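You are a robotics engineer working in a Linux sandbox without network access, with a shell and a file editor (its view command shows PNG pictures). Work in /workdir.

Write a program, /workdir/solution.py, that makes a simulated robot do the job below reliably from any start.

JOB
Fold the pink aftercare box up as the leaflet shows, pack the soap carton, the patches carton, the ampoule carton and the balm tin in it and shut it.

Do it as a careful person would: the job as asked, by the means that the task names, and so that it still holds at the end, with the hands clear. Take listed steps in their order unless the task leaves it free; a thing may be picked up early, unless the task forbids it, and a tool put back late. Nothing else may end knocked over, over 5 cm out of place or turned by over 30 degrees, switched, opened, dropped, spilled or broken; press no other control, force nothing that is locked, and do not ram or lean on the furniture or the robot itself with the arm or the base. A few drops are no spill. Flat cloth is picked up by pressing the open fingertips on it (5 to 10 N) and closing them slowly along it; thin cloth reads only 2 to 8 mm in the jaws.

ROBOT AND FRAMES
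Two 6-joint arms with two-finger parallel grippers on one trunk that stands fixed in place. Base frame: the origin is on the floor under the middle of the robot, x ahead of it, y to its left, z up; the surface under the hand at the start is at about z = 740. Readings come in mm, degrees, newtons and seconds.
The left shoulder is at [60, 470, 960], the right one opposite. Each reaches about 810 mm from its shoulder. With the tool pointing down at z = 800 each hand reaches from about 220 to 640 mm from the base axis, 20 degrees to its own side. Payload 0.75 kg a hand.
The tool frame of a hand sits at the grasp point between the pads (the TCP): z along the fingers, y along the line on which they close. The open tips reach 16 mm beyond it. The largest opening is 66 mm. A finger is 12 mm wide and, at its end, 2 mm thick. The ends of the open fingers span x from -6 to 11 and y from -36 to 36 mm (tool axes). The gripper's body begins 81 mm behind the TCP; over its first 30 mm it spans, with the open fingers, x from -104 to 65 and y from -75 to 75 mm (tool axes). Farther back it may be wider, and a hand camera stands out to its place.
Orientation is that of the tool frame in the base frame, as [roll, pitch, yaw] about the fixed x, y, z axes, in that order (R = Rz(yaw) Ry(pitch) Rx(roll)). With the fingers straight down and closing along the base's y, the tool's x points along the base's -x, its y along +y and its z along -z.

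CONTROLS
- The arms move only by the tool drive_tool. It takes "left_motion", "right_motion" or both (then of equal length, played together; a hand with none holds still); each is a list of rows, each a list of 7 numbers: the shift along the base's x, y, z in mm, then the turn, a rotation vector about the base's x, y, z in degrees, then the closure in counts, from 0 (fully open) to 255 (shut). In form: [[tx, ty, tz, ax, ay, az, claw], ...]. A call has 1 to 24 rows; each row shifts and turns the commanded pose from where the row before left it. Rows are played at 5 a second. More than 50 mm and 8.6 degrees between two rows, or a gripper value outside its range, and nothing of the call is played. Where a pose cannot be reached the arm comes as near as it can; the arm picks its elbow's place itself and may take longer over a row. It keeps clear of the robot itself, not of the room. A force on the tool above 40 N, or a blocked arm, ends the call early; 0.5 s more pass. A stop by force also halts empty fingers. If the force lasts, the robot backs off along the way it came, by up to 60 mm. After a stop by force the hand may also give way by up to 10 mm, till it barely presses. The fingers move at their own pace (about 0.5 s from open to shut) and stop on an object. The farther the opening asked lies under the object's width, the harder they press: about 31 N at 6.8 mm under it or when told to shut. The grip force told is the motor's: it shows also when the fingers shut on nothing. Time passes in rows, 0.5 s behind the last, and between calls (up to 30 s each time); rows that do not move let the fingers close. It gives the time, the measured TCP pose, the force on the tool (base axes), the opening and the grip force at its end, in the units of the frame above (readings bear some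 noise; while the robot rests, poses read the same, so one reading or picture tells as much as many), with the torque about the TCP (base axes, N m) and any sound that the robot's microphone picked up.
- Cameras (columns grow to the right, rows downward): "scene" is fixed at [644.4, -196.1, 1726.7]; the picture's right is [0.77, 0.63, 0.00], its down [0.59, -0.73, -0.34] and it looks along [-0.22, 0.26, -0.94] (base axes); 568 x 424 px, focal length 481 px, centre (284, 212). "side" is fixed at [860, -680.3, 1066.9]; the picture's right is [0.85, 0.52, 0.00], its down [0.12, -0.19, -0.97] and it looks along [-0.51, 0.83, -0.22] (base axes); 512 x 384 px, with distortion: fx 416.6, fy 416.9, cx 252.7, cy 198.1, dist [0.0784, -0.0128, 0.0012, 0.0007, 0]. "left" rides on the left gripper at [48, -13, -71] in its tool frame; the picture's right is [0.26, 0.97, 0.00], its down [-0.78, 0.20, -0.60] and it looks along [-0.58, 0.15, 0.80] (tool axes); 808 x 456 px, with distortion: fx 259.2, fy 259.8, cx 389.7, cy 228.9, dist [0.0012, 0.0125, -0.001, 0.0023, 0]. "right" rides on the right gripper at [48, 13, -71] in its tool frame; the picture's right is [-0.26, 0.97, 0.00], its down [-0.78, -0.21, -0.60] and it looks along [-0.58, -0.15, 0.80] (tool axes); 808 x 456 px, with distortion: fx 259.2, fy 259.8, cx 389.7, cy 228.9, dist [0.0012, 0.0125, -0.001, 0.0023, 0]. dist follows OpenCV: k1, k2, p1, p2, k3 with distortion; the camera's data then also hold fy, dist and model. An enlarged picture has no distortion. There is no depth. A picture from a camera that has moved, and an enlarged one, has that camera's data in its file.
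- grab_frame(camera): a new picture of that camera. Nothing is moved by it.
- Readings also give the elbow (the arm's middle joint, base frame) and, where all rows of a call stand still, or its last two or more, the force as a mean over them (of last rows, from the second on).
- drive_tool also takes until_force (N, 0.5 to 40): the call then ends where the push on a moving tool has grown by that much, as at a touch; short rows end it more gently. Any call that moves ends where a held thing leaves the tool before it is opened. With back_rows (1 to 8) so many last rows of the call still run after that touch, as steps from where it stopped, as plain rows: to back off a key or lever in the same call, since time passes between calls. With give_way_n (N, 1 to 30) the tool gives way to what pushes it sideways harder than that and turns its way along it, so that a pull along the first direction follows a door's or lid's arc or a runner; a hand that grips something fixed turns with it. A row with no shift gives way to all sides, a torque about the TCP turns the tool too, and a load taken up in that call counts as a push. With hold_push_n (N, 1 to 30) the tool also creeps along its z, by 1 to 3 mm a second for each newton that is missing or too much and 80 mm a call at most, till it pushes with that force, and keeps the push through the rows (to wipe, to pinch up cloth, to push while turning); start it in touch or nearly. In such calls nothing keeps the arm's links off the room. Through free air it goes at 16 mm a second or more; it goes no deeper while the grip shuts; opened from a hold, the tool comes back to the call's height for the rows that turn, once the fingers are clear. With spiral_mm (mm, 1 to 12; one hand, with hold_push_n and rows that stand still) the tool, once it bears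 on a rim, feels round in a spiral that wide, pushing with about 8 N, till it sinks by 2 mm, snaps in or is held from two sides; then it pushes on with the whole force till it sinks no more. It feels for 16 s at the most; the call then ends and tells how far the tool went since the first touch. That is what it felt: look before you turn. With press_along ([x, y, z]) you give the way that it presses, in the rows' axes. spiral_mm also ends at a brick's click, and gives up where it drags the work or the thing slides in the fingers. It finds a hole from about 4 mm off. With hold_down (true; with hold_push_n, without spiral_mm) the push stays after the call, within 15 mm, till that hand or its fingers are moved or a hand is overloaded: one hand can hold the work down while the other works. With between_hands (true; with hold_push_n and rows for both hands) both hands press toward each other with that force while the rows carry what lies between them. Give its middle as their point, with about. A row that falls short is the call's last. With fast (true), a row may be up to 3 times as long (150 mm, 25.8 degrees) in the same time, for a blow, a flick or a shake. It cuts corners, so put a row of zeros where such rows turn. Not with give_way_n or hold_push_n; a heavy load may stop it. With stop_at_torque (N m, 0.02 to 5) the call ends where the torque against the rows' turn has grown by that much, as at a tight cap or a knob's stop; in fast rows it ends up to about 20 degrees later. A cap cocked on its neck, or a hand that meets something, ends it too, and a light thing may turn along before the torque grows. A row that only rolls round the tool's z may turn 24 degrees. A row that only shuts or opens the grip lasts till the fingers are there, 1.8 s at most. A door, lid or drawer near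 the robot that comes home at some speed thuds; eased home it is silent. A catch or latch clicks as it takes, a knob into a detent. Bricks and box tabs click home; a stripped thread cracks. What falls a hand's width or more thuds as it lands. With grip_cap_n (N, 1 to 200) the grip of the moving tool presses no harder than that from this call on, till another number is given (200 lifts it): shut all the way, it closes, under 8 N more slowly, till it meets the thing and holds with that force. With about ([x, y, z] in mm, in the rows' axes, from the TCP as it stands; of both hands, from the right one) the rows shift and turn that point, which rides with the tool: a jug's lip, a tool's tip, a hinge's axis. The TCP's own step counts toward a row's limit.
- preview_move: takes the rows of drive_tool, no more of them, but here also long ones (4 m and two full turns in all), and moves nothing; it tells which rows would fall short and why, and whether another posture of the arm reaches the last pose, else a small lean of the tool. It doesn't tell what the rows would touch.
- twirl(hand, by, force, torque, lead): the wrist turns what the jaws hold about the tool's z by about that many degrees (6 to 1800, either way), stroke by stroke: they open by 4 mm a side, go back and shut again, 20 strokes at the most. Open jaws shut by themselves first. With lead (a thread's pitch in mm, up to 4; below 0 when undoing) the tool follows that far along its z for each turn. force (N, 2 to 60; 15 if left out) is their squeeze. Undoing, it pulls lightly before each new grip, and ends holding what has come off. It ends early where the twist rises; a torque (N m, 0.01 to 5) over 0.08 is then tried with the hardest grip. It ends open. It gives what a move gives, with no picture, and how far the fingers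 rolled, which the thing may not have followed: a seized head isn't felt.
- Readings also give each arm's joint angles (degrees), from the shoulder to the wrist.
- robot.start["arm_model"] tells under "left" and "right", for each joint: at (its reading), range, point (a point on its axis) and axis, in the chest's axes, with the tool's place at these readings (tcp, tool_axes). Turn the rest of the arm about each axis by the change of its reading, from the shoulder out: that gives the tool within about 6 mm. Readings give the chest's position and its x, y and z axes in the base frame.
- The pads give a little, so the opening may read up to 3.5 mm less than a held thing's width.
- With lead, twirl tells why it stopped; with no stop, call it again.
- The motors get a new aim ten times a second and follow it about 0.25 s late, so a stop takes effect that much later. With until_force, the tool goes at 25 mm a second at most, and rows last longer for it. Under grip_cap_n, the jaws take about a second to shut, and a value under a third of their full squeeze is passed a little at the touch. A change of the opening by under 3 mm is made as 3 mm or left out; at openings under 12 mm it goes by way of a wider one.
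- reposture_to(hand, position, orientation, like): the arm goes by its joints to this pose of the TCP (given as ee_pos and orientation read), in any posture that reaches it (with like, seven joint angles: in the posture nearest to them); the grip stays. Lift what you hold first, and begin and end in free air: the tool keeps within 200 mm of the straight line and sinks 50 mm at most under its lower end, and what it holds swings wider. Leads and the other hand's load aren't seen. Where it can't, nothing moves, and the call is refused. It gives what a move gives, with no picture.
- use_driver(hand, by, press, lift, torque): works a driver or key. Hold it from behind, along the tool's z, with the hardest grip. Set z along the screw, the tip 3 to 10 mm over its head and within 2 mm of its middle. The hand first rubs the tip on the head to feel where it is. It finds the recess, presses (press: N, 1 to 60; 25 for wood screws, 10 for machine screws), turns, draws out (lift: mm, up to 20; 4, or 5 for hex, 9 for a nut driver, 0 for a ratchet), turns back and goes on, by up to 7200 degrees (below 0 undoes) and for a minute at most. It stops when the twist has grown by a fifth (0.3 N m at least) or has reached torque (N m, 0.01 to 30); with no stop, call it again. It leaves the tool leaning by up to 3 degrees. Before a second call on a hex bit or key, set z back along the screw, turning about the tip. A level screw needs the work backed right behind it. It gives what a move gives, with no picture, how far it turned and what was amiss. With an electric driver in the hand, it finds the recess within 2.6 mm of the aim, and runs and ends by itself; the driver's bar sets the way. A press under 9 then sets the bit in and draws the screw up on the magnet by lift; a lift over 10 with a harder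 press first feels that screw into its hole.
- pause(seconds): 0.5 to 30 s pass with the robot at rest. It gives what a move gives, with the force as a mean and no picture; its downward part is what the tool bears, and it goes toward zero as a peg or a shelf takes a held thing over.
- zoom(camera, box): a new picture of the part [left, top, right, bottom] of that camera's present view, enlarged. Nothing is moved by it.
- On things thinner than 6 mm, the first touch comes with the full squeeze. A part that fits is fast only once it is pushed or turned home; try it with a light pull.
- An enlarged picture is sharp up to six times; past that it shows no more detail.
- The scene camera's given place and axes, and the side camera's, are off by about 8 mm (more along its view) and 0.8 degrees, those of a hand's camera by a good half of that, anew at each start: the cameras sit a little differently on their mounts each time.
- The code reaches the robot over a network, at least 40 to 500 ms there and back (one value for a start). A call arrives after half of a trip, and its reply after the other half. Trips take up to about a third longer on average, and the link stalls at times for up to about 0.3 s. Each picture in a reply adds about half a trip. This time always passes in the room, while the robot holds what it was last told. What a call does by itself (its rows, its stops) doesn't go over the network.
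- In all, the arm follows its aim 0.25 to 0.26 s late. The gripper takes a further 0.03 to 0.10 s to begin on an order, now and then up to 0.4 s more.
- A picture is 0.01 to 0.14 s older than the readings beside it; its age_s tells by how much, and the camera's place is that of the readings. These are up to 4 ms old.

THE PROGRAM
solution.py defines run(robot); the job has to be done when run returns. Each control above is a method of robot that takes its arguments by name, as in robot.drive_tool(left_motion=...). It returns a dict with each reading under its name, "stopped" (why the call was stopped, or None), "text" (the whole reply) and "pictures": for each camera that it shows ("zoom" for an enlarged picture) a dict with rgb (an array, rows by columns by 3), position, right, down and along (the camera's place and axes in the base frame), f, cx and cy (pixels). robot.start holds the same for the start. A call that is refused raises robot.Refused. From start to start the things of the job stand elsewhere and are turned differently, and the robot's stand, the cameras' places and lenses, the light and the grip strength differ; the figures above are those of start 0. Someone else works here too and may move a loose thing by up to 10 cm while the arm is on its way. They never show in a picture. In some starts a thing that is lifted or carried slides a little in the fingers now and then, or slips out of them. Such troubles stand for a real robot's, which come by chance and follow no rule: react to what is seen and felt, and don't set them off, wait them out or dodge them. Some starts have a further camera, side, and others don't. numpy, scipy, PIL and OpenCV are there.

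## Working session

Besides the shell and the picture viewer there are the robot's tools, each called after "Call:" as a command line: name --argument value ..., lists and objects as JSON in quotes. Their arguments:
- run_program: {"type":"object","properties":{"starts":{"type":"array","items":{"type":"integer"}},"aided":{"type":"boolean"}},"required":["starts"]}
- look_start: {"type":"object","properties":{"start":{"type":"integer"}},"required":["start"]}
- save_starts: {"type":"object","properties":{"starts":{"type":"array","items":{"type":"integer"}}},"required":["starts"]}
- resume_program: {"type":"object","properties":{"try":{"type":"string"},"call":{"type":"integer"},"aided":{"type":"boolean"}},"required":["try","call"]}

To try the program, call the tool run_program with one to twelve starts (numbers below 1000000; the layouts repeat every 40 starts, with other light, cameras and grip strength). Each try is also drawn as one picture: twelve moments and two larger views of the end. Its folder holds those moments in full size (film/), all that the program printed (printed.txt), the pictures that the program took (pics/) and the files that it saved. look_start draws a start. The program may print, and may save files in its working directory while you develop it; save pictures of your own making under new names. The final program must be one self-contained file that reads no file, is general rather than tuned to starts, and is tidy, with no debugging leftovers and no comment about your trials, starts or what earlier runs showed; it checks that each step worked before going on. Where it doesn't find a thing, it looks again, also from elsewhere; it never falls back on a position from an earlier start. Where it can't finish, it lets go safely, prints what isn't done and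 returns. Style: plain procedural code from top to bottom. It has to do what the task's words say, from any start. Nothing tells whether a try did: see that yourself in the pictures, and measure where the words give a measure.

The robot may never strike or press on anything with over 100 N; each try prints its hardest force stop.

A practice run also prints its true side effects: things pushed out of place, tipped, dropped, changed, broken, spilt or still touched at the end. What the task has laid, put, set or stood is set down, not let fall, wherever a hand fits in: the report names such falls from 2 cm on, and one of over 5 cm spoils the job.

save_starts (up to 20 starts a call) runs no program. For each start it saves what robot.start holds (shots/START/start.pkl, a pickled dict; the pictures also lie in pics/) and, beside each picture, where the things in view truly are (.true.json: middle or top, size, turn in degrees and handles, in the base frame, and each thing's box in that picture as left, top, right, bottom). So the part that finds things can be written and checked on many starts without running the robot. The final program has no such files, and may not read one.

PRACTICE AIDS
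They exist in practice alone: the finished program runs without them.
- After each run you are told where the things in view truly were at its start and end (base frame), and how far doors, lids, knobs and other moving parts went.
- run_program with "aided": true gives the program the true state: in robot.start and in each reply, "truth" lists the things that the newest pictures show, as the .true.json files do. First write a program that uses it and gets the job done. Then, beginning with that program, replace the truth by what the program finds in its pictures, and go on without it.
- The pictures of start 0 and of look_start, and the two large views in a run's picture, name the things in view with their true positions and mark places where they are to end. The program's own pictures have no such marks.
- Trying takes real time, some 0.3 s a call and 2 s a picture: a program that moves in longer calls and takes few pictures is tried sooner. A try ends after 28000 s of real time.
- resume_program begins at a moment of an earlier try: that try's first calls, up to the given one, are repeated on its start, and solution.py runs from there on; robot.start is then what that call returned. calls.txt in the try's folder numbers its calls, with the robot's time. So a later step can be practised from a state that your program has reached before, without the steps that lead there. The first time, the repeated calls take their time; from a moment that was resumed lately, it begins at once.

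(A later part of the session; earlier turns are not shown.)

```bash
cd /workdir && wc -l prog/*.py && cat prog/a_geometry.py prog/z_run.py && cat tools/build.py
```

```text
  270 prog/a_geometry.py
  206 prog/b_vision.py
  259 prog/c_motion.py
  182 prog/d_looking.py
  215 prog/e_flat.py
  211 prog/f_front.py
  130 prog/g_back.py
  141 prog/h_items.py
  186 prog/i_pack.py
   73 prog/j_shut.py
   52 prog/z_run.py
 1925 total
"""Folds the pink mailer box, packs the four items into it and shuts it.

Lengths are in mm, forces in N, and angles in degrees unless they are joint angles (radians).
The box frame has its origin under the middle of the box's floor, x to the right, y toward the
lid and z up. The hand cameras are fitted to a model of the hinged card; that gives the box frame
as the looking arm sees it, and the angle of every crease.
"""
import re
from collections import namedtuple
from functools import partial
from itertools import islice

import cv2
import numpy as np
from scipy.ndimage import map_coordinates
from scipy.spatial.transform import Rotation

HANDS = ('left', 'right')
TABLE = 740.0
UP = np.array([0.0, 0.0, 1.0])

state = {}   # the robot, its newest readings and what is known of the box and the items
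arms = {}    # for each hand: kinematics, calibration and where it was last sent


class Trouble(Exception):
    """A step did not work out."""


class Slip(Trouble):
    """A held item has slipped out of the fingers."""


# ---------------------------------------------------------------- geometry

def unit(v):
    v = np.asarray(v, float)
    return v / np.linalg.norm(v)


def sind(a):
    return np.sin(np.radians(a))


def cosd(a):
    return np.cos(np.radians(a))


def rotation(vector):
    """The matrix of a rotation vector (radians)."""
    angle = np.sqrt(vector @ vector)
    if angle < 1e-12:
        return np.eye(3)
    x, y, z = vector / angle
    K = np.array([[0, -z, y], [z, 0, -x], [-y, x, 0]])
    return np.eye(3) + np.sin(angle) * K + (1 - np.cos(angle)) * K @ K


def rotation_vector(R):
    return Rotation.from_matrix(R).as_rotvec()


def turned(axis, degrees):
    return rotation(np.radians(degrees) * np.asarray(axis, float))


def orthonormal(columns):
    U, _, Vt = np.linalg.svd(np.array(columns, float).T)
    return U @ Vt


def tool_axes(z, x):
    """The tool's orientation with its fingers along z and its x axis as near to x as can be."""
    z = unit(z)
    x = unit(np.asarray(x, float) - z * np.dot(x, z))
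    return np.array([x, np.cross(z, x), z]).T


def lean(toward_x, toward_y):
    """The direction of fingers that point down, and by these angles toward x and y."""
    return unit([np.tan(np.radians(toward_x)), np.tan(np.radians(toward_y)), -1])


def flat_frame(x, y, yaw):
    return turned(UP, yaw), np.array([x, y, TABLE])


def yaw_of(R):
    return np.degrees(np.arctan2(R[1, 0], R[0, 0]))


# ---------------------------------------------------------------- arm kinematics

JOINTS = [0, 1, 3, 4, 5, 6]   # the readings hold one more joint, which never moves


def arm_model(start, hand):
    model = start['arm_model'][hand]
    chest = np.array([0, 0, 960.0])
    return dict(at=np.radians(model['at'])[JOINTS], range=np.radians(model['range'])[JOINTS],
                point=np.array(model['point'])[JOINTS] + chest,
                axis=np.array([unit(model['axis'][j]) for j in JOINTS]),
                tcp=np.array(model['tcp']) + chest, R=orthonormal(model['tool_axes']))


def chain(model, q):
    """The tool's place and orientation, the Jacobian and a point on each joint's axis."""
    R, t = np.eye(3), np.zeros(3)
    axes, points = np.empty((6, 3)), np.empty((6, 3))
    for j, (axis, point) in enumerate(zip(model['axis'], model['point'])):
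        axes[j], points[j] = R @ axis, R @ point + t
        turn = rotation(axis * (q[j] - model['at'][j]))
        t = t + R @ (point - turn @ point)
        R = R @ turn
    p = R @ model['tcp'] + t
    return p, R @ model['R'], np.vstack([np.cross(axes, p - points).T, axes.T]), points


def solve_joints(model, p, R, q):
    """The joint angles near q that give this pose, and by how much they miss it."""
    q = np.array(q, float)
    weight = np.array([1, 1, 1, 200, 200, 200.0])
    for _ in range(60):
        p_now, R_now, J, _ = chain(model, q)
        error = np.r_[p - p_now, rotation_vector(R @ R_now.T)] * weight
        if np.abs(error).max() < 0.01:
            break
        J = J * weight[:, None]
        step = np.linalg.solve(J.T @ J + 4 * np.eye(6), J.T @ error)
        q = np.clip(q + step * min(1, 0.4 / np.abs(step).max()), *model['range'].T)
    return q, np.linalg.norm(error)


def gravity_torque(model, q):
    """What the arm's own weight puts on each joint, in N m."""
    p, R, J, at = chain(model, q)
    masses = [(0.8, (at[1] + at[2]) / 2, 2), (0.45, (at[2] + at[3]) / 2, 3),
              (0.45, 0.7 * at[4] + 0.3 * at[3], 4), (0.15, at[5], 5),
              (0.75, p - 115 * R[:, 2] - 10 * R[:, 0], 6)]
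    torque = np.zeros(6)
    for mass, centre, n in masses:
        arm = centre - at[:n]
        torque[:n] += 9.81e-3 * mass * (J[4, :n] * arm[:, 0] - J[3, :n] * arm[:, 1])
    return torque


# ---------------------------------------------------------------- the card

CARD = 2.5


def both_halves(half):
    return half + [(-x, y) for x, y in half[::-1]]


def mirrored(outline):
    return [(-x, y) for x, y in outline[::-1]]


def ear_outline(sx, sy):
    points = [(88.9, 63.3), (134.2, 63.3), (134.2, 102.5), (124.3, 122.1), (88.9, 122.1)]
    return [(sx * x, sy * y) for x, y in points][::sx * sy]


SIDE = [(86.5, -63.3), (136.2, -63.3), (136.2, 63.3), (86.5, 63.3)]
WING = [(82.2, 124.3), (90, 126), (98.7, 131.8), (107, 141), (116.3, 155.6), (123.8, 171.1),
        (123.8, 217.2), (82.2, 234.2)]

# name: (parent, a point on the crease, the direction away from the crease, outline when flat)
PANELS = {
    'floor': (None, None, None, both_halves([(86.5, -66.5), (86.5, 66.5)])),
    'left side': ('floor', (-86.5, 0), (-1, 0), mirrored(SIDE)),
    'right side': ('floor', (86.5, 0), (1, 0), SIDE),
    'left front ear': ('left side', (0, -63.3), (0, -1), ear_outline(-1, -1)),
    'right front ear': ('right side', (0, -63.3), (0, -1), ear_outline(1, -1)),
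    'left back ear': ('left side', (0, 63.3), (0, 1), ear_outline(-1, 1)),
    'right back ear': ('right side', (0, 63.3), (0, 1), ear_outline(1, 1)),
    'front wall': ('floor', (0, -66.5), (0, -1), both_halves([(87.3, -117.7), (87.3, -66.5)])),
    'wall top': ('front wall', (0, -117.7), (0, -1), both_halves([(83, -124.5), (83, -117.7)])),
    'inner wall': ('wall top', (0, -124.5), (0, -1), both_halves(
        [(29.5, -173), (32.3, -176), (62.3, -176), (65, -173), (80, -173), (83, -124.5)])),
    'back wall': ('floor', (0, 66.5), (0, 1), both_halves([(85.8, 66.5), (85.8, 117.5)])),
    'lid': ('back wall', (0, 117.5), (0, 1), both_halves([(82.2, 117.5), (82.2, 240.7)])),
    'left wing': ('lid', (-82.2, 0), (-1, 0), mirrored(WING)),
    'right wing': ('lid', (82.2, 0), (1, 0), WING),
    'flap': ('lid', (0, 240.7), (0, 1), both_halves([(76.3, 240.7), (64.7, 283.7)])),
}
NAMES = list(PANELS)
CREASE_AXIS = {name: np.cross([*panel[2], 0], UP) for name, panel in PANELS.items() if panel[0]}


def ancestry(name):
    return [name] + ancestry(PANELS[name][0]) if name else []


# MOVES_WITH[i, j]: panel i moves when crease j is folded
MOVES_WITH = np.array([[other in ancestry(name) for other in NAMES] for name in NAMES])


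def panel_frames(angles):
    """For each panel, the rotation and shift that take its flat points into the box frame."""
    R, t = np.empty((len(NAMES), 3, 3)), np.empty((len(NAMES), 3))
    R[0], t[0] = np.eye(3), UP * CARD / 2
    for i, name in enumerate(NAMES[1:], 1):
        parent, point = NAMES.index(PANELS[name][0]), np.array([*PANELS[name][1], 0])
        fold = turned(CREASE_AXIS[name], angles[name])
        R[i], t[i] = R[parent] @ fold, t[parent] + R[parent] @ (point - fold @ point)
    return R, t


def blank_map():
    """A map of the flat blank at 4 pixels a mm that holds each panel's number, else -1."""
    numbers = np.full((2000, 1200), -1, np.int16)
    for i, panel in enumerate(PANELS.values()):
        corners = np.round((np.array(panel[3]) + (150, 200)) * 4).astype(np.int32)
        cv2.fillPoly(numbers, [corners], i)
    return numbers


BLANK_MAP = blank_map()


def panel_at(xy):
    column = np.clip((xy[..., 0] + 150) * 4 + 0.5, 0, 1199).astype(int)
    row = np.clip((xy[..., 1] + 200) * 4 + 0.5, 0, 1999).astype(int)
    return BLANK_MAP[row, column]


def outline_samples():
    """Points along all outlines: their panel, flat place, outward normal, and whether it is a cut."""
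    panel, place, normal = [], [], []
    for i, (_, _, _, outline) in enumerate(PANELS.values()):
        for a, b in zip(np.array(outline, float), np.roll(outline, -1, axis=0)):
            length = np.linalg.norm(b - a)
            if length < 7.5:
                continue
            along = (b - a) / length
            for s in np.linspace(2.5, length - 2.5, int(length / 4) + 1):
                panel.append(i)
                place.append([*(a + s * along), 0])
                normal.append([along[1], -along[0], 0])
    place, normal = np.array(place), np.array(normal)
    return np.array(panel), place, normal, panel_at(place + normal) < 0


def face_samples():
    """Points all over the faces: their panel and flat place."""
    place = np.array([(x, y, 0) for x in np.arange(-132, 133, 12.0) for y in np.arange(-170, 283, 12.0)])
    panel = panel_at(place)
    return panel[panel >= 0], place[panel >= 0]


EDGE_PANEL, EDGE_PLACE, EDGE_NORMAL, EDGE_CUT = outline_samples()
FACE_PANEL, FACE_PLACE = face_samples()


def placed(frames, panel, points):
    return np.einsum('nij,nj->ni', frames[0][panel], points) + frames[1][panel]


def first_hit(frames, eye, rays, panels=range(len(NAMES))):
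    """The number of the panel that each ray from the eye meets first, else -1."""
    hit, depth = np.full(len(rays), -1), np.full(len(rays), np.inf)
    for i in panels:
        origin, way = (eye - frames[1][i]) @ frames[0][i], rays @ frames[0][i]
        s = (np.sign(origin[2]) * CARD / 2 - origin[2]) / (way[:, 2] + 1e-9)
        nearer = (s > 0) & (s < depth) & (panel_at(origin[:2] + s[:, None] * way[:, :2]) == i)
        hit[nearer], depth[nearer] = i, s[nearer]
    return hit



# ---------------------------------------------------------------- the job

STEPS = [('find the blank', calibrate),
         ('fold the left side up', fold_left_side),
         ('fold the right side up', fold_right_side),
         ('fold the front ears in', fold_front_ears),
         ('roll the front wall in', fold_front),
         ('fold the back ears in', fold_back_ears),
         ('crease the wings', fold_wings),
         ('crease the flap', fold_flap),
         ('fold the back wall up', raise_back),
         ('find the items', find_items),
         *[(f'pack the {name}', partial(pack, name)) for name in ITEMS],
         ('shut the lid', shut_lid)]


def let_go():
    """Eases off and opens both hands, and lifts them clear of the box."""
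    for hand in HANDS:
        take_stock(hand)
        here = arms[hand]['aim']
        here = here._replace(width=min(OPEN, here.width + 25))
        go(40, **{hand: [here] * 5 + [here._replace(p=here.p - 55 * here.R[:, 2])]})
        rise(hand, 130)


def attempt(name, step):
    """Does one step; after trouble it lets go, finds the box anew and tries again."""
    for tries in range(3):
        try:
            if tries and state['calibrated']:
                park('right')
                find_box('left')
            step()
            return True
        except (Trouble, state['robot'].Refused) as trouble:
            print(f'Could not {name}: {trouble}')
            try:
                let_go()
            except (Trouble, state['robot'].Refused):
                pass
    return False


def run(robot):
    start_up(robot)
    for number, (name, step) in enumerate(STEPS):
        if not attempt(name, step):
            print('Not done:', '; '.join(name for name, _ in STEPS[number:]))
            return
# usage: build.py [final] [last=N] [from=runs/X/st_K.pkl] [nowatch] [extra.py ...] -> solution.py
import sys,glob,zlib,base64,pickle
src=''.join(open(f).read() for f in sorted(glob.glob('/workdir/prog/[a-z]_*.py'))); A=sys.argv[1:]
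if 'final' not in A:
    src+='\n'+open('/workdir/tools/dbg.py').read()
    for a in A:
        if a.startswith('last='): src+='LAST=%s\n'%a[5:]
        elif a=='nowatch': src+='WATCH=False\n'
        elif a.startswith('from='): b=open(a[5:],'rb').read(); src+='BLOB=%r\n'%base64.b64encode(zlib.compress(b)); print('resume at call',pickle.loads(b)[1])
        else: src+=open(a).read()
open('/workdir/solution.py','w').write(src)
```

```bash
cd /workdir && cat prog/c_motion.py prog/d_looking.py
```

```text
# ---------------------------------------------------------------- moving

# p and R: the tool in the base frame; width: the gap between the tips; load: the force and torque
# that it is to exert; squeeze: how far under that width the jaws are told to shut
Pose = namedtuple('Pose', 'p R width load squeeze')

BASE = (np.eye(3), np.zeros(3))
OPEN = 66.0
SHUT = 66.0   # as a squeeze: all the way
TIP = np.array([4.0, 0.0, 16.0])   # the middle of the shut tips, in the tool's axes
SHOULDER = {'left': np.array([60, 470, 960.0]), 'right': np.array([60, -470, 960.0])}

# The joints are soft, so each command leads its aim by what the joint will fall short.
SAG = np.radians([0, 0.15, 0.1, 0.6, 0.55, 0])            # per N m of the arm's own weight
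YIELD = np.radians([0.72, 0.22, 0.27, 1.5, 0.62, 5])      # per N m of load
FRICTION = np.radians([0.24, 0.8, 0.6, 0.2, 0.2, 0.42])   # against the way it moves

# The looks refine one estimate: each joint's lasting offset from its reading (degrees), a nudge
# on top of it that holds only near the present posture, and the box's x, y and yaw.
OFFSETS = {'left': slice(0, 6), 'right': slice(6, 12)}
NUDGES = {'left': slice(12, 18), 'right': slice(18, 24)}
PLACE = slice(24, 27)
OFFSET_SPREAD = (1, 0.5, 0.5, 2, 1.5, 2)
NUDGE_SPREAD = (0.15, 0.2, 0.3, 0.25, 0.3, 0.3)


def note(reply):
    """Keeps the newest readings, counts the clicks that were heard, and notices when a held item is gone."""
    state['readings'] = reply
    state['clicks'] += sum(line.count('click') for line in reply['text'].splitlines() if line.startswith('heard'))
    name = arms['right']['holds']
    if name and reading('right', 'gripper_width') < 8:
        arms['right'].update(holds=None, sent=read_pose('right'), adrift=True)
        take_stock('right')
        state['items'][name] = state['items'][name][0], np.array([*read_pose('right')[0][:2], TABLE])
        raise Slip(f'the {name} has slipped out of the fingers')


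def reading(hand, name):
    return state['readings'][f'{hand}_{name}']


def read_pose(hand):
    R = Rotation.from_euler('xyz', reading(hand, 'orientation'), degrees=True).as_matrix()
    return np.array(reading(hand, 'ee_pos')), R


def read_joints(hand):
    q = np.radians(reading(hand, 'joint angles'))[JOINTS]
    return solve_joints(arms[hand]['model'], *read_pose(hand), q)[0]


def joint_error(hand):
    """By how much the joints truly stand off their readings."""
    return np.radians(state['estimate'][OFFSETS[hand]] + state['estimate'][NUDGES[hand]])


def true_joints(hand):
    return read_joints(hand) + joint_error(hand)


def forget(part, spread):
    """Makes this part of the estimate as uncertain as the spread says."""
    covariance = state['covariance']
    covariance[part], covariance[:, part] = 0, 0
    covariance[part, part] = np.diag(np.square(spread))


def tip_offset(width, finger):
    """A fingertip in the tool's axes: finger is 1 or -1, along the tool's y, or 0 for the middle."""
    return TIP + (0, finger * width / 2, 0)


def pose(tip, z, x, width=0.0, finger=0, push=(0, 0, 0), squeeze=0.0, frame=None):
    """The pose that puts a fingertip at this place, fingers along z, and pushes there with that force.

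    Places and directions are in the box frame, unless another is given.
    """
    R_frame, t_frame = frame or state['box']
    R, force = R_frame @ tool_axes(z, x), R_frame @ push
    offset = R @ tip_offset(width, finger)
    return Pose(t_frame + R_frame @ tip - offset, R, width, np.r_[force, np.cross(offset, force)] / 1000, squeeze)


def reaching_pose(hand, tip, width=0.0, push=(0, 0, 0), least=0):
    """The pose that puts the tips at this point of the base frame, leaning as far as the reach demands."""
    outward = (tip - SHOULDER[hand]) * (1, 1, 0)
    tilt = max(least, np.degrees(np.arcsin(np.clip((np.linalg.norm(outward) - 560) / 221, 0, 0.7))))
    z = sind(tilt) * unit(outward) - cosd(tilt) * UP
    return pose(tip + UP * 5 * sind(tilt), z, -outward, width, push=push, frame=BASE)


def tip_now(hand, finger=0):
    """Where a fingertip is, in the box frame."""
    p, R = chain(arms[hand]['model'], true_joints(hand))[:2]
    tip = p + R @ tip_offset(reading(hand, 'gripper_width'), finger)
    return (tip - state['box'][1]) @ state['box'][0]


def commands_for(hand, path, speed, rows=None):
    """The poses and claw counts to command, five a second, so that the hand follows this path."""
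    arm, commands = arms[hand], []
    for end in path:
        start = arm['aim']
        turn = rotation_vector(end.R @ start.R.T)
        seconds = max(np.linalg.norm(end.p - start.p) / speed, np.degrees(np.linalg.norm(turn)) / 35,
                      abs(end.width - start.width) / min(120, 0.7 * speed),
                      100 * np.linalg.norm(end.load[:3] - start.load[:3]))
        count = rows or max(1, int(np.ceil(5 * seconds - 0.001)))
        for share in np.arange(1, count + 1) / count:
            q, miss = solve_joints(arm['model'], start.p + share * (end.p - start.p),
                                   rotation(share * turn) @ start.R, arm['q'])
            if miss > 1:
                raise Trouble(f'the {hand} hand cannot reach a pose')
            load = start.load + share * (end.load - start.load)
            loaded = q - joint_error(hand) + YIELD * (chain(arm['model'], q)[2].T @ load)
            arm['way'] = np.clip(arm['way'] + np.degrees(loaded - arm['loaded']) / 0.15, -1, 1)
            arm['q'], arm['loaded'] = q, loaded
            arm['command'] = loaded - SAG * gravity_torque(arm['model'], q) + FRICTION * arm['way']
            asked = 0 if arm['holds'] else start.width + share * (end.width - start.width) - end.squeeze
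            commands.append((*chain(arm['model'], arm['command'])[:2], round(255 * np.clip(1 - asked / OPEN, 0, 1))))
        arm['aim'] = end
    return commands


def take_stock(hand):
    """Lets the next move begin where the hand has got to."""
    arm = arms[hand]
    arm['q'] = arm['loaded'] = true_joints(hand)
    arm['aim'] = Pose(*chain(arm['model'], arm['q'])[:2], reading(hand, 'gripper_width'), np.zeros(6), 0)


def play(commands, **options):
    """Sends the commanded poses to the robot as rows of steps."""
    first, count = 0, max(len(poses) for poses in commands.values())
    while first < count:
        motions = {}
        for hand, poses in commands.items():
            p, R = arms[hand]['sent']
            rows = motions[f'{hand}_motion'] = []
            for i in range(first, min(count, first + 24)):
                p_next, R_next, claw = poses[min(i, len(poses) - 1)]
                step = np.r_[p_next - p, np.degrees(rotation_vector(R_next @ R.T))]
                step /= max(1, np.linalg.norm(step[:3]) / 49, np.linalg.norm(step[3:]) / 8.5)
                rows.append([*step.tolist(), int(claw)])
                p, R = p + step[:3], rotation(np.radians(step[3:])) @ R
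            arms[hand]['sent'] = p, R
        note(state['robot'].drive_tool(**motions, **options))
        stopped = state['readings']['stopped']
        if not stopped:
            first += 24
        elif 'left the tool' in stopped:
            for hand in commands:
                arms[hand].update(sent=read_pose(hand), adrift=True)
            first += max(0, int(re.search(r'row (\d+)', stopped).group(1)) - 1)
            if arms['right']['holds']:
                wait(1)
        else:
            for hand in HANDS:
                arms[hand].update(sent=read_pose(hand), adrift=True)
                take_stock(hand)
            raise Trouble(stopped)


def go(speed=120, cap=None, **paths):
    """Moves one hand or both through poses, at that many mm a second, with the grip capped."""
    options = {'grip_cap_n': cap} if cap else {}
    play({hand: commands_for(hand, path if isinstance(path, list) else [path], speed)
          for hand, path in paths.items()}, **options)


def insist(hand, path, speed, cap=None, most=25):
    """Follows the path pose by pose, and leads each by what the hand has fallen short so far."""
    lead = np.zeros(3)
    for target in path:
        for _ in range(4):
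            go(speed, cap, **{hand: target._replace(p=target.p + lead)})
            short = target.p - chain(arms[hand]['model'], true_joints(hand))[0]
            lead += 0.7 * short
            if np.linalg.norm(lead) > most:
                raise Trouble(f'the {hand} hand meets resistance')
            if np.linalg.norm(short) < 4:
                break


def wait(seconds):
    note(state['robot'].pause(seconds=seconds))


def set_command(hand, p, R):
    """Gives the arm an absolute pose, from which later rows count. For free air only."""
    angles = Rotation.from_matrix(R).as_euler('xyz', degrees=True)
    note(state['robot'].reposture_to(hand=hand, position=p.tolist(), orientation=angles.tolist(),
                                     like=reading(hand, 'joint angles')))
    arms[hand].update(sent=(p, R), adrift=False)


def resync(hand):
    """After a stop the robot counts its rows from a pose that is known only roughly."""
    if arms[hand]['adrift']:
        set_command(hand, *arms[hand]['sent'])


def posture(hand, target):
    """The joint angles for this pose with the forearm and the wrist rolled least, and their miss."""
    side = 1 if hand == 'left' else -1
    tries = [solve_joints(arms[hand]['model'], target.p, target.R, [0.7 * side, 0.5, 1.6, forearm, 1.0, wrist])
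             for forearm in (0, -1.2, 1.2) for wrist in (-2, 0, 2)]
    return min(tries, key=lambda found: 100 * found[1] + np.abs(found[0]) @ (0, 0, 0, 1, 0, 0.3) + 5 * (found[0][4] < 0))


def within_reach(hand, target):
    """Whether the arm gets there easily, with the hand clear of the robot's stand."""
    q, miss = posture(hand, target)
    return miss < 1 and q[1] < 1.13 and q[2] > 0.45 and 0.25 < q[4] < 2.1 and target.p[0] > 205


def travel(hand, target):
    """Goes through free air by the joints, which keeps clear of the wrist's singularity."""
    arm = arms[hand]
    start, (end, miss) = arm['q'], posture(hand, target)
    if miss > 1:
        raise Trouble(f'the {hand} hand cannot reach a pose')
    steps = int(np.abs(end - start).max() / 0.1) + 2
    state['estimate'][NUDGES[hand]] = 0
    forget(NUDGES[hand], NUDGE_SPREAD)
    go(200, **{hand: [Pose(*chain(arm['model'], q)[:2], target.width, np.zeros(6), target.squeeze)
                      for q in np.linspace(start, end, steps + 1)[1:]]})


def rise(hand, height):
    """Lifts the tips straight up to this height over the table, if they are lower."""
    aim = arms[hand]['aim']
    lowest = min((aim.p + aim.R @ tip_offset(aim.width, finger))[2] for finger in (1, -1))
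    if lowest < TABLE + height:
        go(**{hand: aim._replace(p=aim.p + UP * (TABLE + height - lowest), load=np.zeros(6))})
    resync(hand)


def park(hand):
    side = 1 if hand == 'left' else -1
    travel(hand, Pose(np.array([330, 280 * side, 1000.0]), tool_axes(-UP, (-1, 0, 0)), OPEN, np.zeros(6), 0))


def start_up(robot):
    state.update(robot=robot, readings=robot.start, clicks=0, estimate=np.zeros(27), covariance=np.zeros((27, 27)),
                 angles=dict.fromkeys(NAMES[1:], 0.0), items={}, vacated=[])
    arms.update({hand: dict(model=arm_model(robot.start, hand), way=np.zeros(6), holds=None) for hand in HANDS})
    for hand, arm in arms.items():
        side = 1 if hand == 'left' else -1
        forget(OFFSETS[hand], OFFSET_SPREAD)
        p, R = np.array([330, 280 * side, 1000.0]), tool_axes(-UP, (-1, 0, 0))
        set_command(hand, p, R)
        arm['q'] = arm['loaded'] = read_joints(hand)
        arm['aim'] = Pose(p, R, OPEN, np.zeros(6), 0)
        arm['mount'] = (orthonormal([(0.256 * side, 0.9667, 0), (-0.7757, 0.2053 * side, -0.5968),
                                     (-0.5769, 0.1527 * side, 0.8024)]), np.array([48, -12.4 * side, -71.0]))


# ---------------------------------------------------------------- looking with the hands

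# The finger on the tool's +y side, with y counted from half the opening: three straight stretches
# of its outline as the hand's camera sees it (both ends, and the way out), and its bulk.
FINGER_OUTLINE = [((9.2, 2.5, 14), (13.2, 11.1, -6), (1, 0.3, 0.3)),
                  ((6.9, -0.5, 16), (1.1, -0.5, 16), (0, -1, 0.3)),
                  ((-1.9, -0.2, 13), (-16.7, 3.8, -29), (-0.5, -1, 0))]
FINGER_BULK = np.array([(8.8, -0.5, 16), (-0.8, -0.5, 16), (8.8, 1.6, 16), (18, 22, -30), (-17, 4, -30),
                        (-23, 5.5, -47), (-23, 26, -47), (24, 26, -47)])


def hand_view(hand):
    """A new picture from this hand's camera, with the fingers taken out of it."""
    picture = state['robot'].grab_frame(camera=hand)['pictures'][hand]
    p, R = chain(arms[hand]['model'], true_joints(hand))[:2]
    R_mount, t_mount = arms[hand]['mount']
    view = make_view(picture, R @ R_mount, p + R @ t_mount)
    mask = np.zeros(view['open'].shape, np.uint8)
    for finger in (1, -1):
        points = (FINGER_BULK + (0, reading(hand, 'gripper_width') / 2, 0)) * (1, finger, 1)
        pixels = to_pixels(view, (points - t_mount) @ R_mount)[0]
        cv2.fillConvexPoly(mask, cv2.convexHull(np.round(pixels).astype(np.int32)), 1)
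    hide(view, mask)
    view['clear'] = 1.0 - cv2.dilate(mask, np.ones((5, 5), np.uint8))
    return view


def fit_mount(hand, view):
    """Finds how the camera sits on the hand from the outline of the open fingers."""
    points, along, outward = [], [], []
    for finger in (1, -1):
        for a, b, out in FINGER_OUTLINE:
            line = (np.linspace(a, b, 11) + (0, OPEN / 2, 0)) * (1, finger, 1)
            points += list(line)
            along += [unit(line[1] - line[0])] * len(line)
            outward += [np.multiply(out, (1, finger, 1))] * len(line)
    points, along, outward = np.array(points), np.array(along), np.array(outward)
    R0, t0 = arms[hand]['mount']
    normals = edge_normals(view, (points - t0) @ R0, along @ R0, outward @ R0)[2]
    shifts = np.mgrid[-16:17:2, -16:17:2, -16:17:2].reshape(3, -1).T
    pixels = to_pixels(view, (points - t0 - shifts[:, None]) @ R0)[0]
    light = np.log(view['light'] + 20)
    contrast = np.clip(sample(light, pixels + 4 * normals) - sample(light, pixels - 4 * normals), -1, 0.8)
    change = np.r_[shifts[contrast.sum(1).argmax()], np.zeros(3)]
    stiffness = 1 / np.array([5, 5, 5, 0.3, 0.3, 0.3]) ** 2
    for reach in (7, 4, 3, 3):
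        R, t = rotation(np.radians(change[3:])) @ R0, t0 + change[:3]
        pixels, _, normals = edge_normals(view, (points - t) @ R, along @ R, outward @ R)
        offset, rise = find_steps(-view['light'], np.ones_like(light), pixels, normals, reach)
        gradient = normal_gradient(view, (points - t) @ R, normals) @ R.T
        J = -np.c_[gradient, np.radians(np.cross(points - t, gradient))]
        step, _, miss = robust_step(J, offset, 1.0 * (rise > 25), reach, stiffness, change)
        change += step
    if np.mean((rise > 25) & (np.abs(miss) < 1)) < 0.8:
        return False
    arms[hand]['mount'] = rotation(np.radians(change[3:])) @ R0, t0 + change[:3]
    return True


def facing_pose(hand, target, distance, forward, sideways, roll):
    """The pose whose camera has this point in the clear, at that distance.

    The fingers lean away from the shoulder and to the left by these angles, and are rolled about their line.
    """
    outward = unit((target - SHOULDER[hand]) * (1, 1, 0))
    z = np.array([outward, np.cross(UP, outward), UP]).T @ lean(forward, sideways)
    R = tool_axes(z, turned(UP, roll) @ -outward)
    eye = target - distance * R @ unit((-0.28, 0, 1))
    return Pose(eye - R @ (48, 0, -71), R, OPEN, np.zeros(6), 0)


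def weigh_in(hand, fit, still):
    """Refines the estimate by one sighting of the box, which must lie flat on the table.

    still says that the box has not been touched since the last look. Returns whether the sighting made sense.
    """
    R, t = fit['box']
    if not still:
        forget(PLACE, (30, 30, 15))
    box = state['box'] if still else flat_frame(t[0], t[1], yaw_of(R))
    p, _, J, _ = chain(arms[hand]['model'], true_joints(hand))
    H = np.zeros((6, 27))
    H[:, OFFSETS[hand]] = H[:, NUDGES[hand]] = np.vstack([np.radians(J[:3] + np.cross(J[3:].T, t - p).T), J[3:]])
    H[[0, 1, 5], PLACE] = -np.eye(3)
    miss = np.r_[t - box[1], np.degrees(rotation_vector(R @ box[0].T))]
    axes = np.kron(np.eye(2), R)
    noise = 0.25 * axes @ fit['covariance'] @ axes.T + np.diag([0.1] * 3 + [0.005] * 3)
    trust = np.linalg.inv(H @ state['covariance'] @ H.T + noise)
    if miss @ trust @ miss > 60:
        return still and weigh_in(hand, fit, False)
    gain = state['covariance'] @ H.T @ trust
    state['estimate'][PLACE] = *box[1][:2], yaw_of(box[0])
    state['estimate'] -= gain @ miss
    state['covariance'] -= gain @ H @ state['covariance']
    state['box'] = flat_frame(*state['estimate'][PLACE])
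    return True


def around(name, span):
    """Guesses at a crease, this far to either side of its last known angle."""
    angle = state['angles'][name]
    return [{name: guess} for guess in np.arange(max(0, angle - span), angle + span + 1, 10)]


def see_box(view, guesses, shift, turn, sway):
    """Searches the view for the box, and fits it from each guess at its doubtful creases."""
    angles = state['angles']
    doubtful = [name for name in angles if any(name in guess for guess in guesses)]
    box = search_box(view, state['box'], angles, shift, turn, doubtful) if shift else state['box']
    spreads = {name: 2.0 if abs(angles[name]) > 3 else 0.7 for name in angles} | dict.fromkeys(doubtful, 6.0)
    fits = [fit_box(view, box, angles | guess, spreads, sway) for guess in [{}, *guesses]]
    return max(fits, key=lambda fit: fit['score'])


def look(hand, guesses=(), still=False):
    """Finds the box and the doubtful creases with this hand's camera. Returns whether it did."""
    wait(0.5)
    view = hand_view(hand)
    sway = (3.0, 1.0) if state['calibrated'] else (12.0, 4.0)
    for shift, turn in ((12, 5), (0, 0), (125, 45)):
        fit = see_box(view, guesses, shift, turn, sway)
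        if fit['found'] >= 30 and fit['share'] > 0.7 and fit['sure'] < 5 and weigh_in(hand, fit, still):
            state['angles'] = fit['angles']
            return True
    return False


# distance, forward lean, sideways lean and roll for looks from afar
FAR_VIEWS = {'left': [(340, 0, 0, -20), (260, 0, 30, -70), (340, 20, -30, -70), (280, 0, 15, 20), (300, 20, -30, -35)],
             'right': [(260, 20, 0, 35), (340, 35, 30, 35), (300, 30, -15, 0), (260, 35, 15, -20)]}


def far_views(hand):
    """Takes the hand to each of its views from afar that it can reach."""
    for view in FAR_VIEWS[hand]:
        target = state['box'][1] + state['box'][0] @ ((0, 30, 0) if hand == 'left' else (20, -20, 0))
        target = facing_pose(hand, target, *view)
        if within_reach(hand, target):
            travel(hand, target)
            yield


def find_box(hand, guesses=()):
    """Looks for the box from afar, from one place after another."""
    rise(hand, 150)
    if not any(look(hand, guesses) for _ in far_views(hand)):
        raise Trouble('the box is not to be seen')


def box_shift(frame):
    """How far the box lies from this frame, in mm; a degree of turn counts as 2 mm."""
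    return max(np.linalg.norm(state['box'][1] - frame[1]), 2 * abs(yaw_of(frame[0].T @ state['box'][0])))


def approach(hand, hover, guesses=(), still=False):
    """Takes the hand to hover(), a pose over the box, and looks, till the box lies where it was thought."""
    for _ in range(4):
        before = state['box']
        travel(hand, hover())
        if not look(hand, guesses, still):
            find_box(hand, guesses)
        elif box_shift(before) < 20:
            return
    raise Trouble('the box is not to be seen from near')


def calibrate():
    """Finds the blank, how each camera sits on its hand, and the offsets of the joints."""
    state.update(box=flat_frame(340, 125, -45), calibrated=False)
    for hand in HANDS:
        mounted, seen = False, 0
        for _ in far_views(hand):
            wait(0.5)
            mounted = mounted or fit_mount(hand, hand_view(hand))
            seen += mounted and look(hand, still=seen > 0 or hand == 'right')
        park(hand)
        if seen < 2:
            raise Trouble(f'the {hand} camera does not find the blank')
        forget(OFFSETS[hand], np.zeros(6))
    state['calibrated'] = True
```

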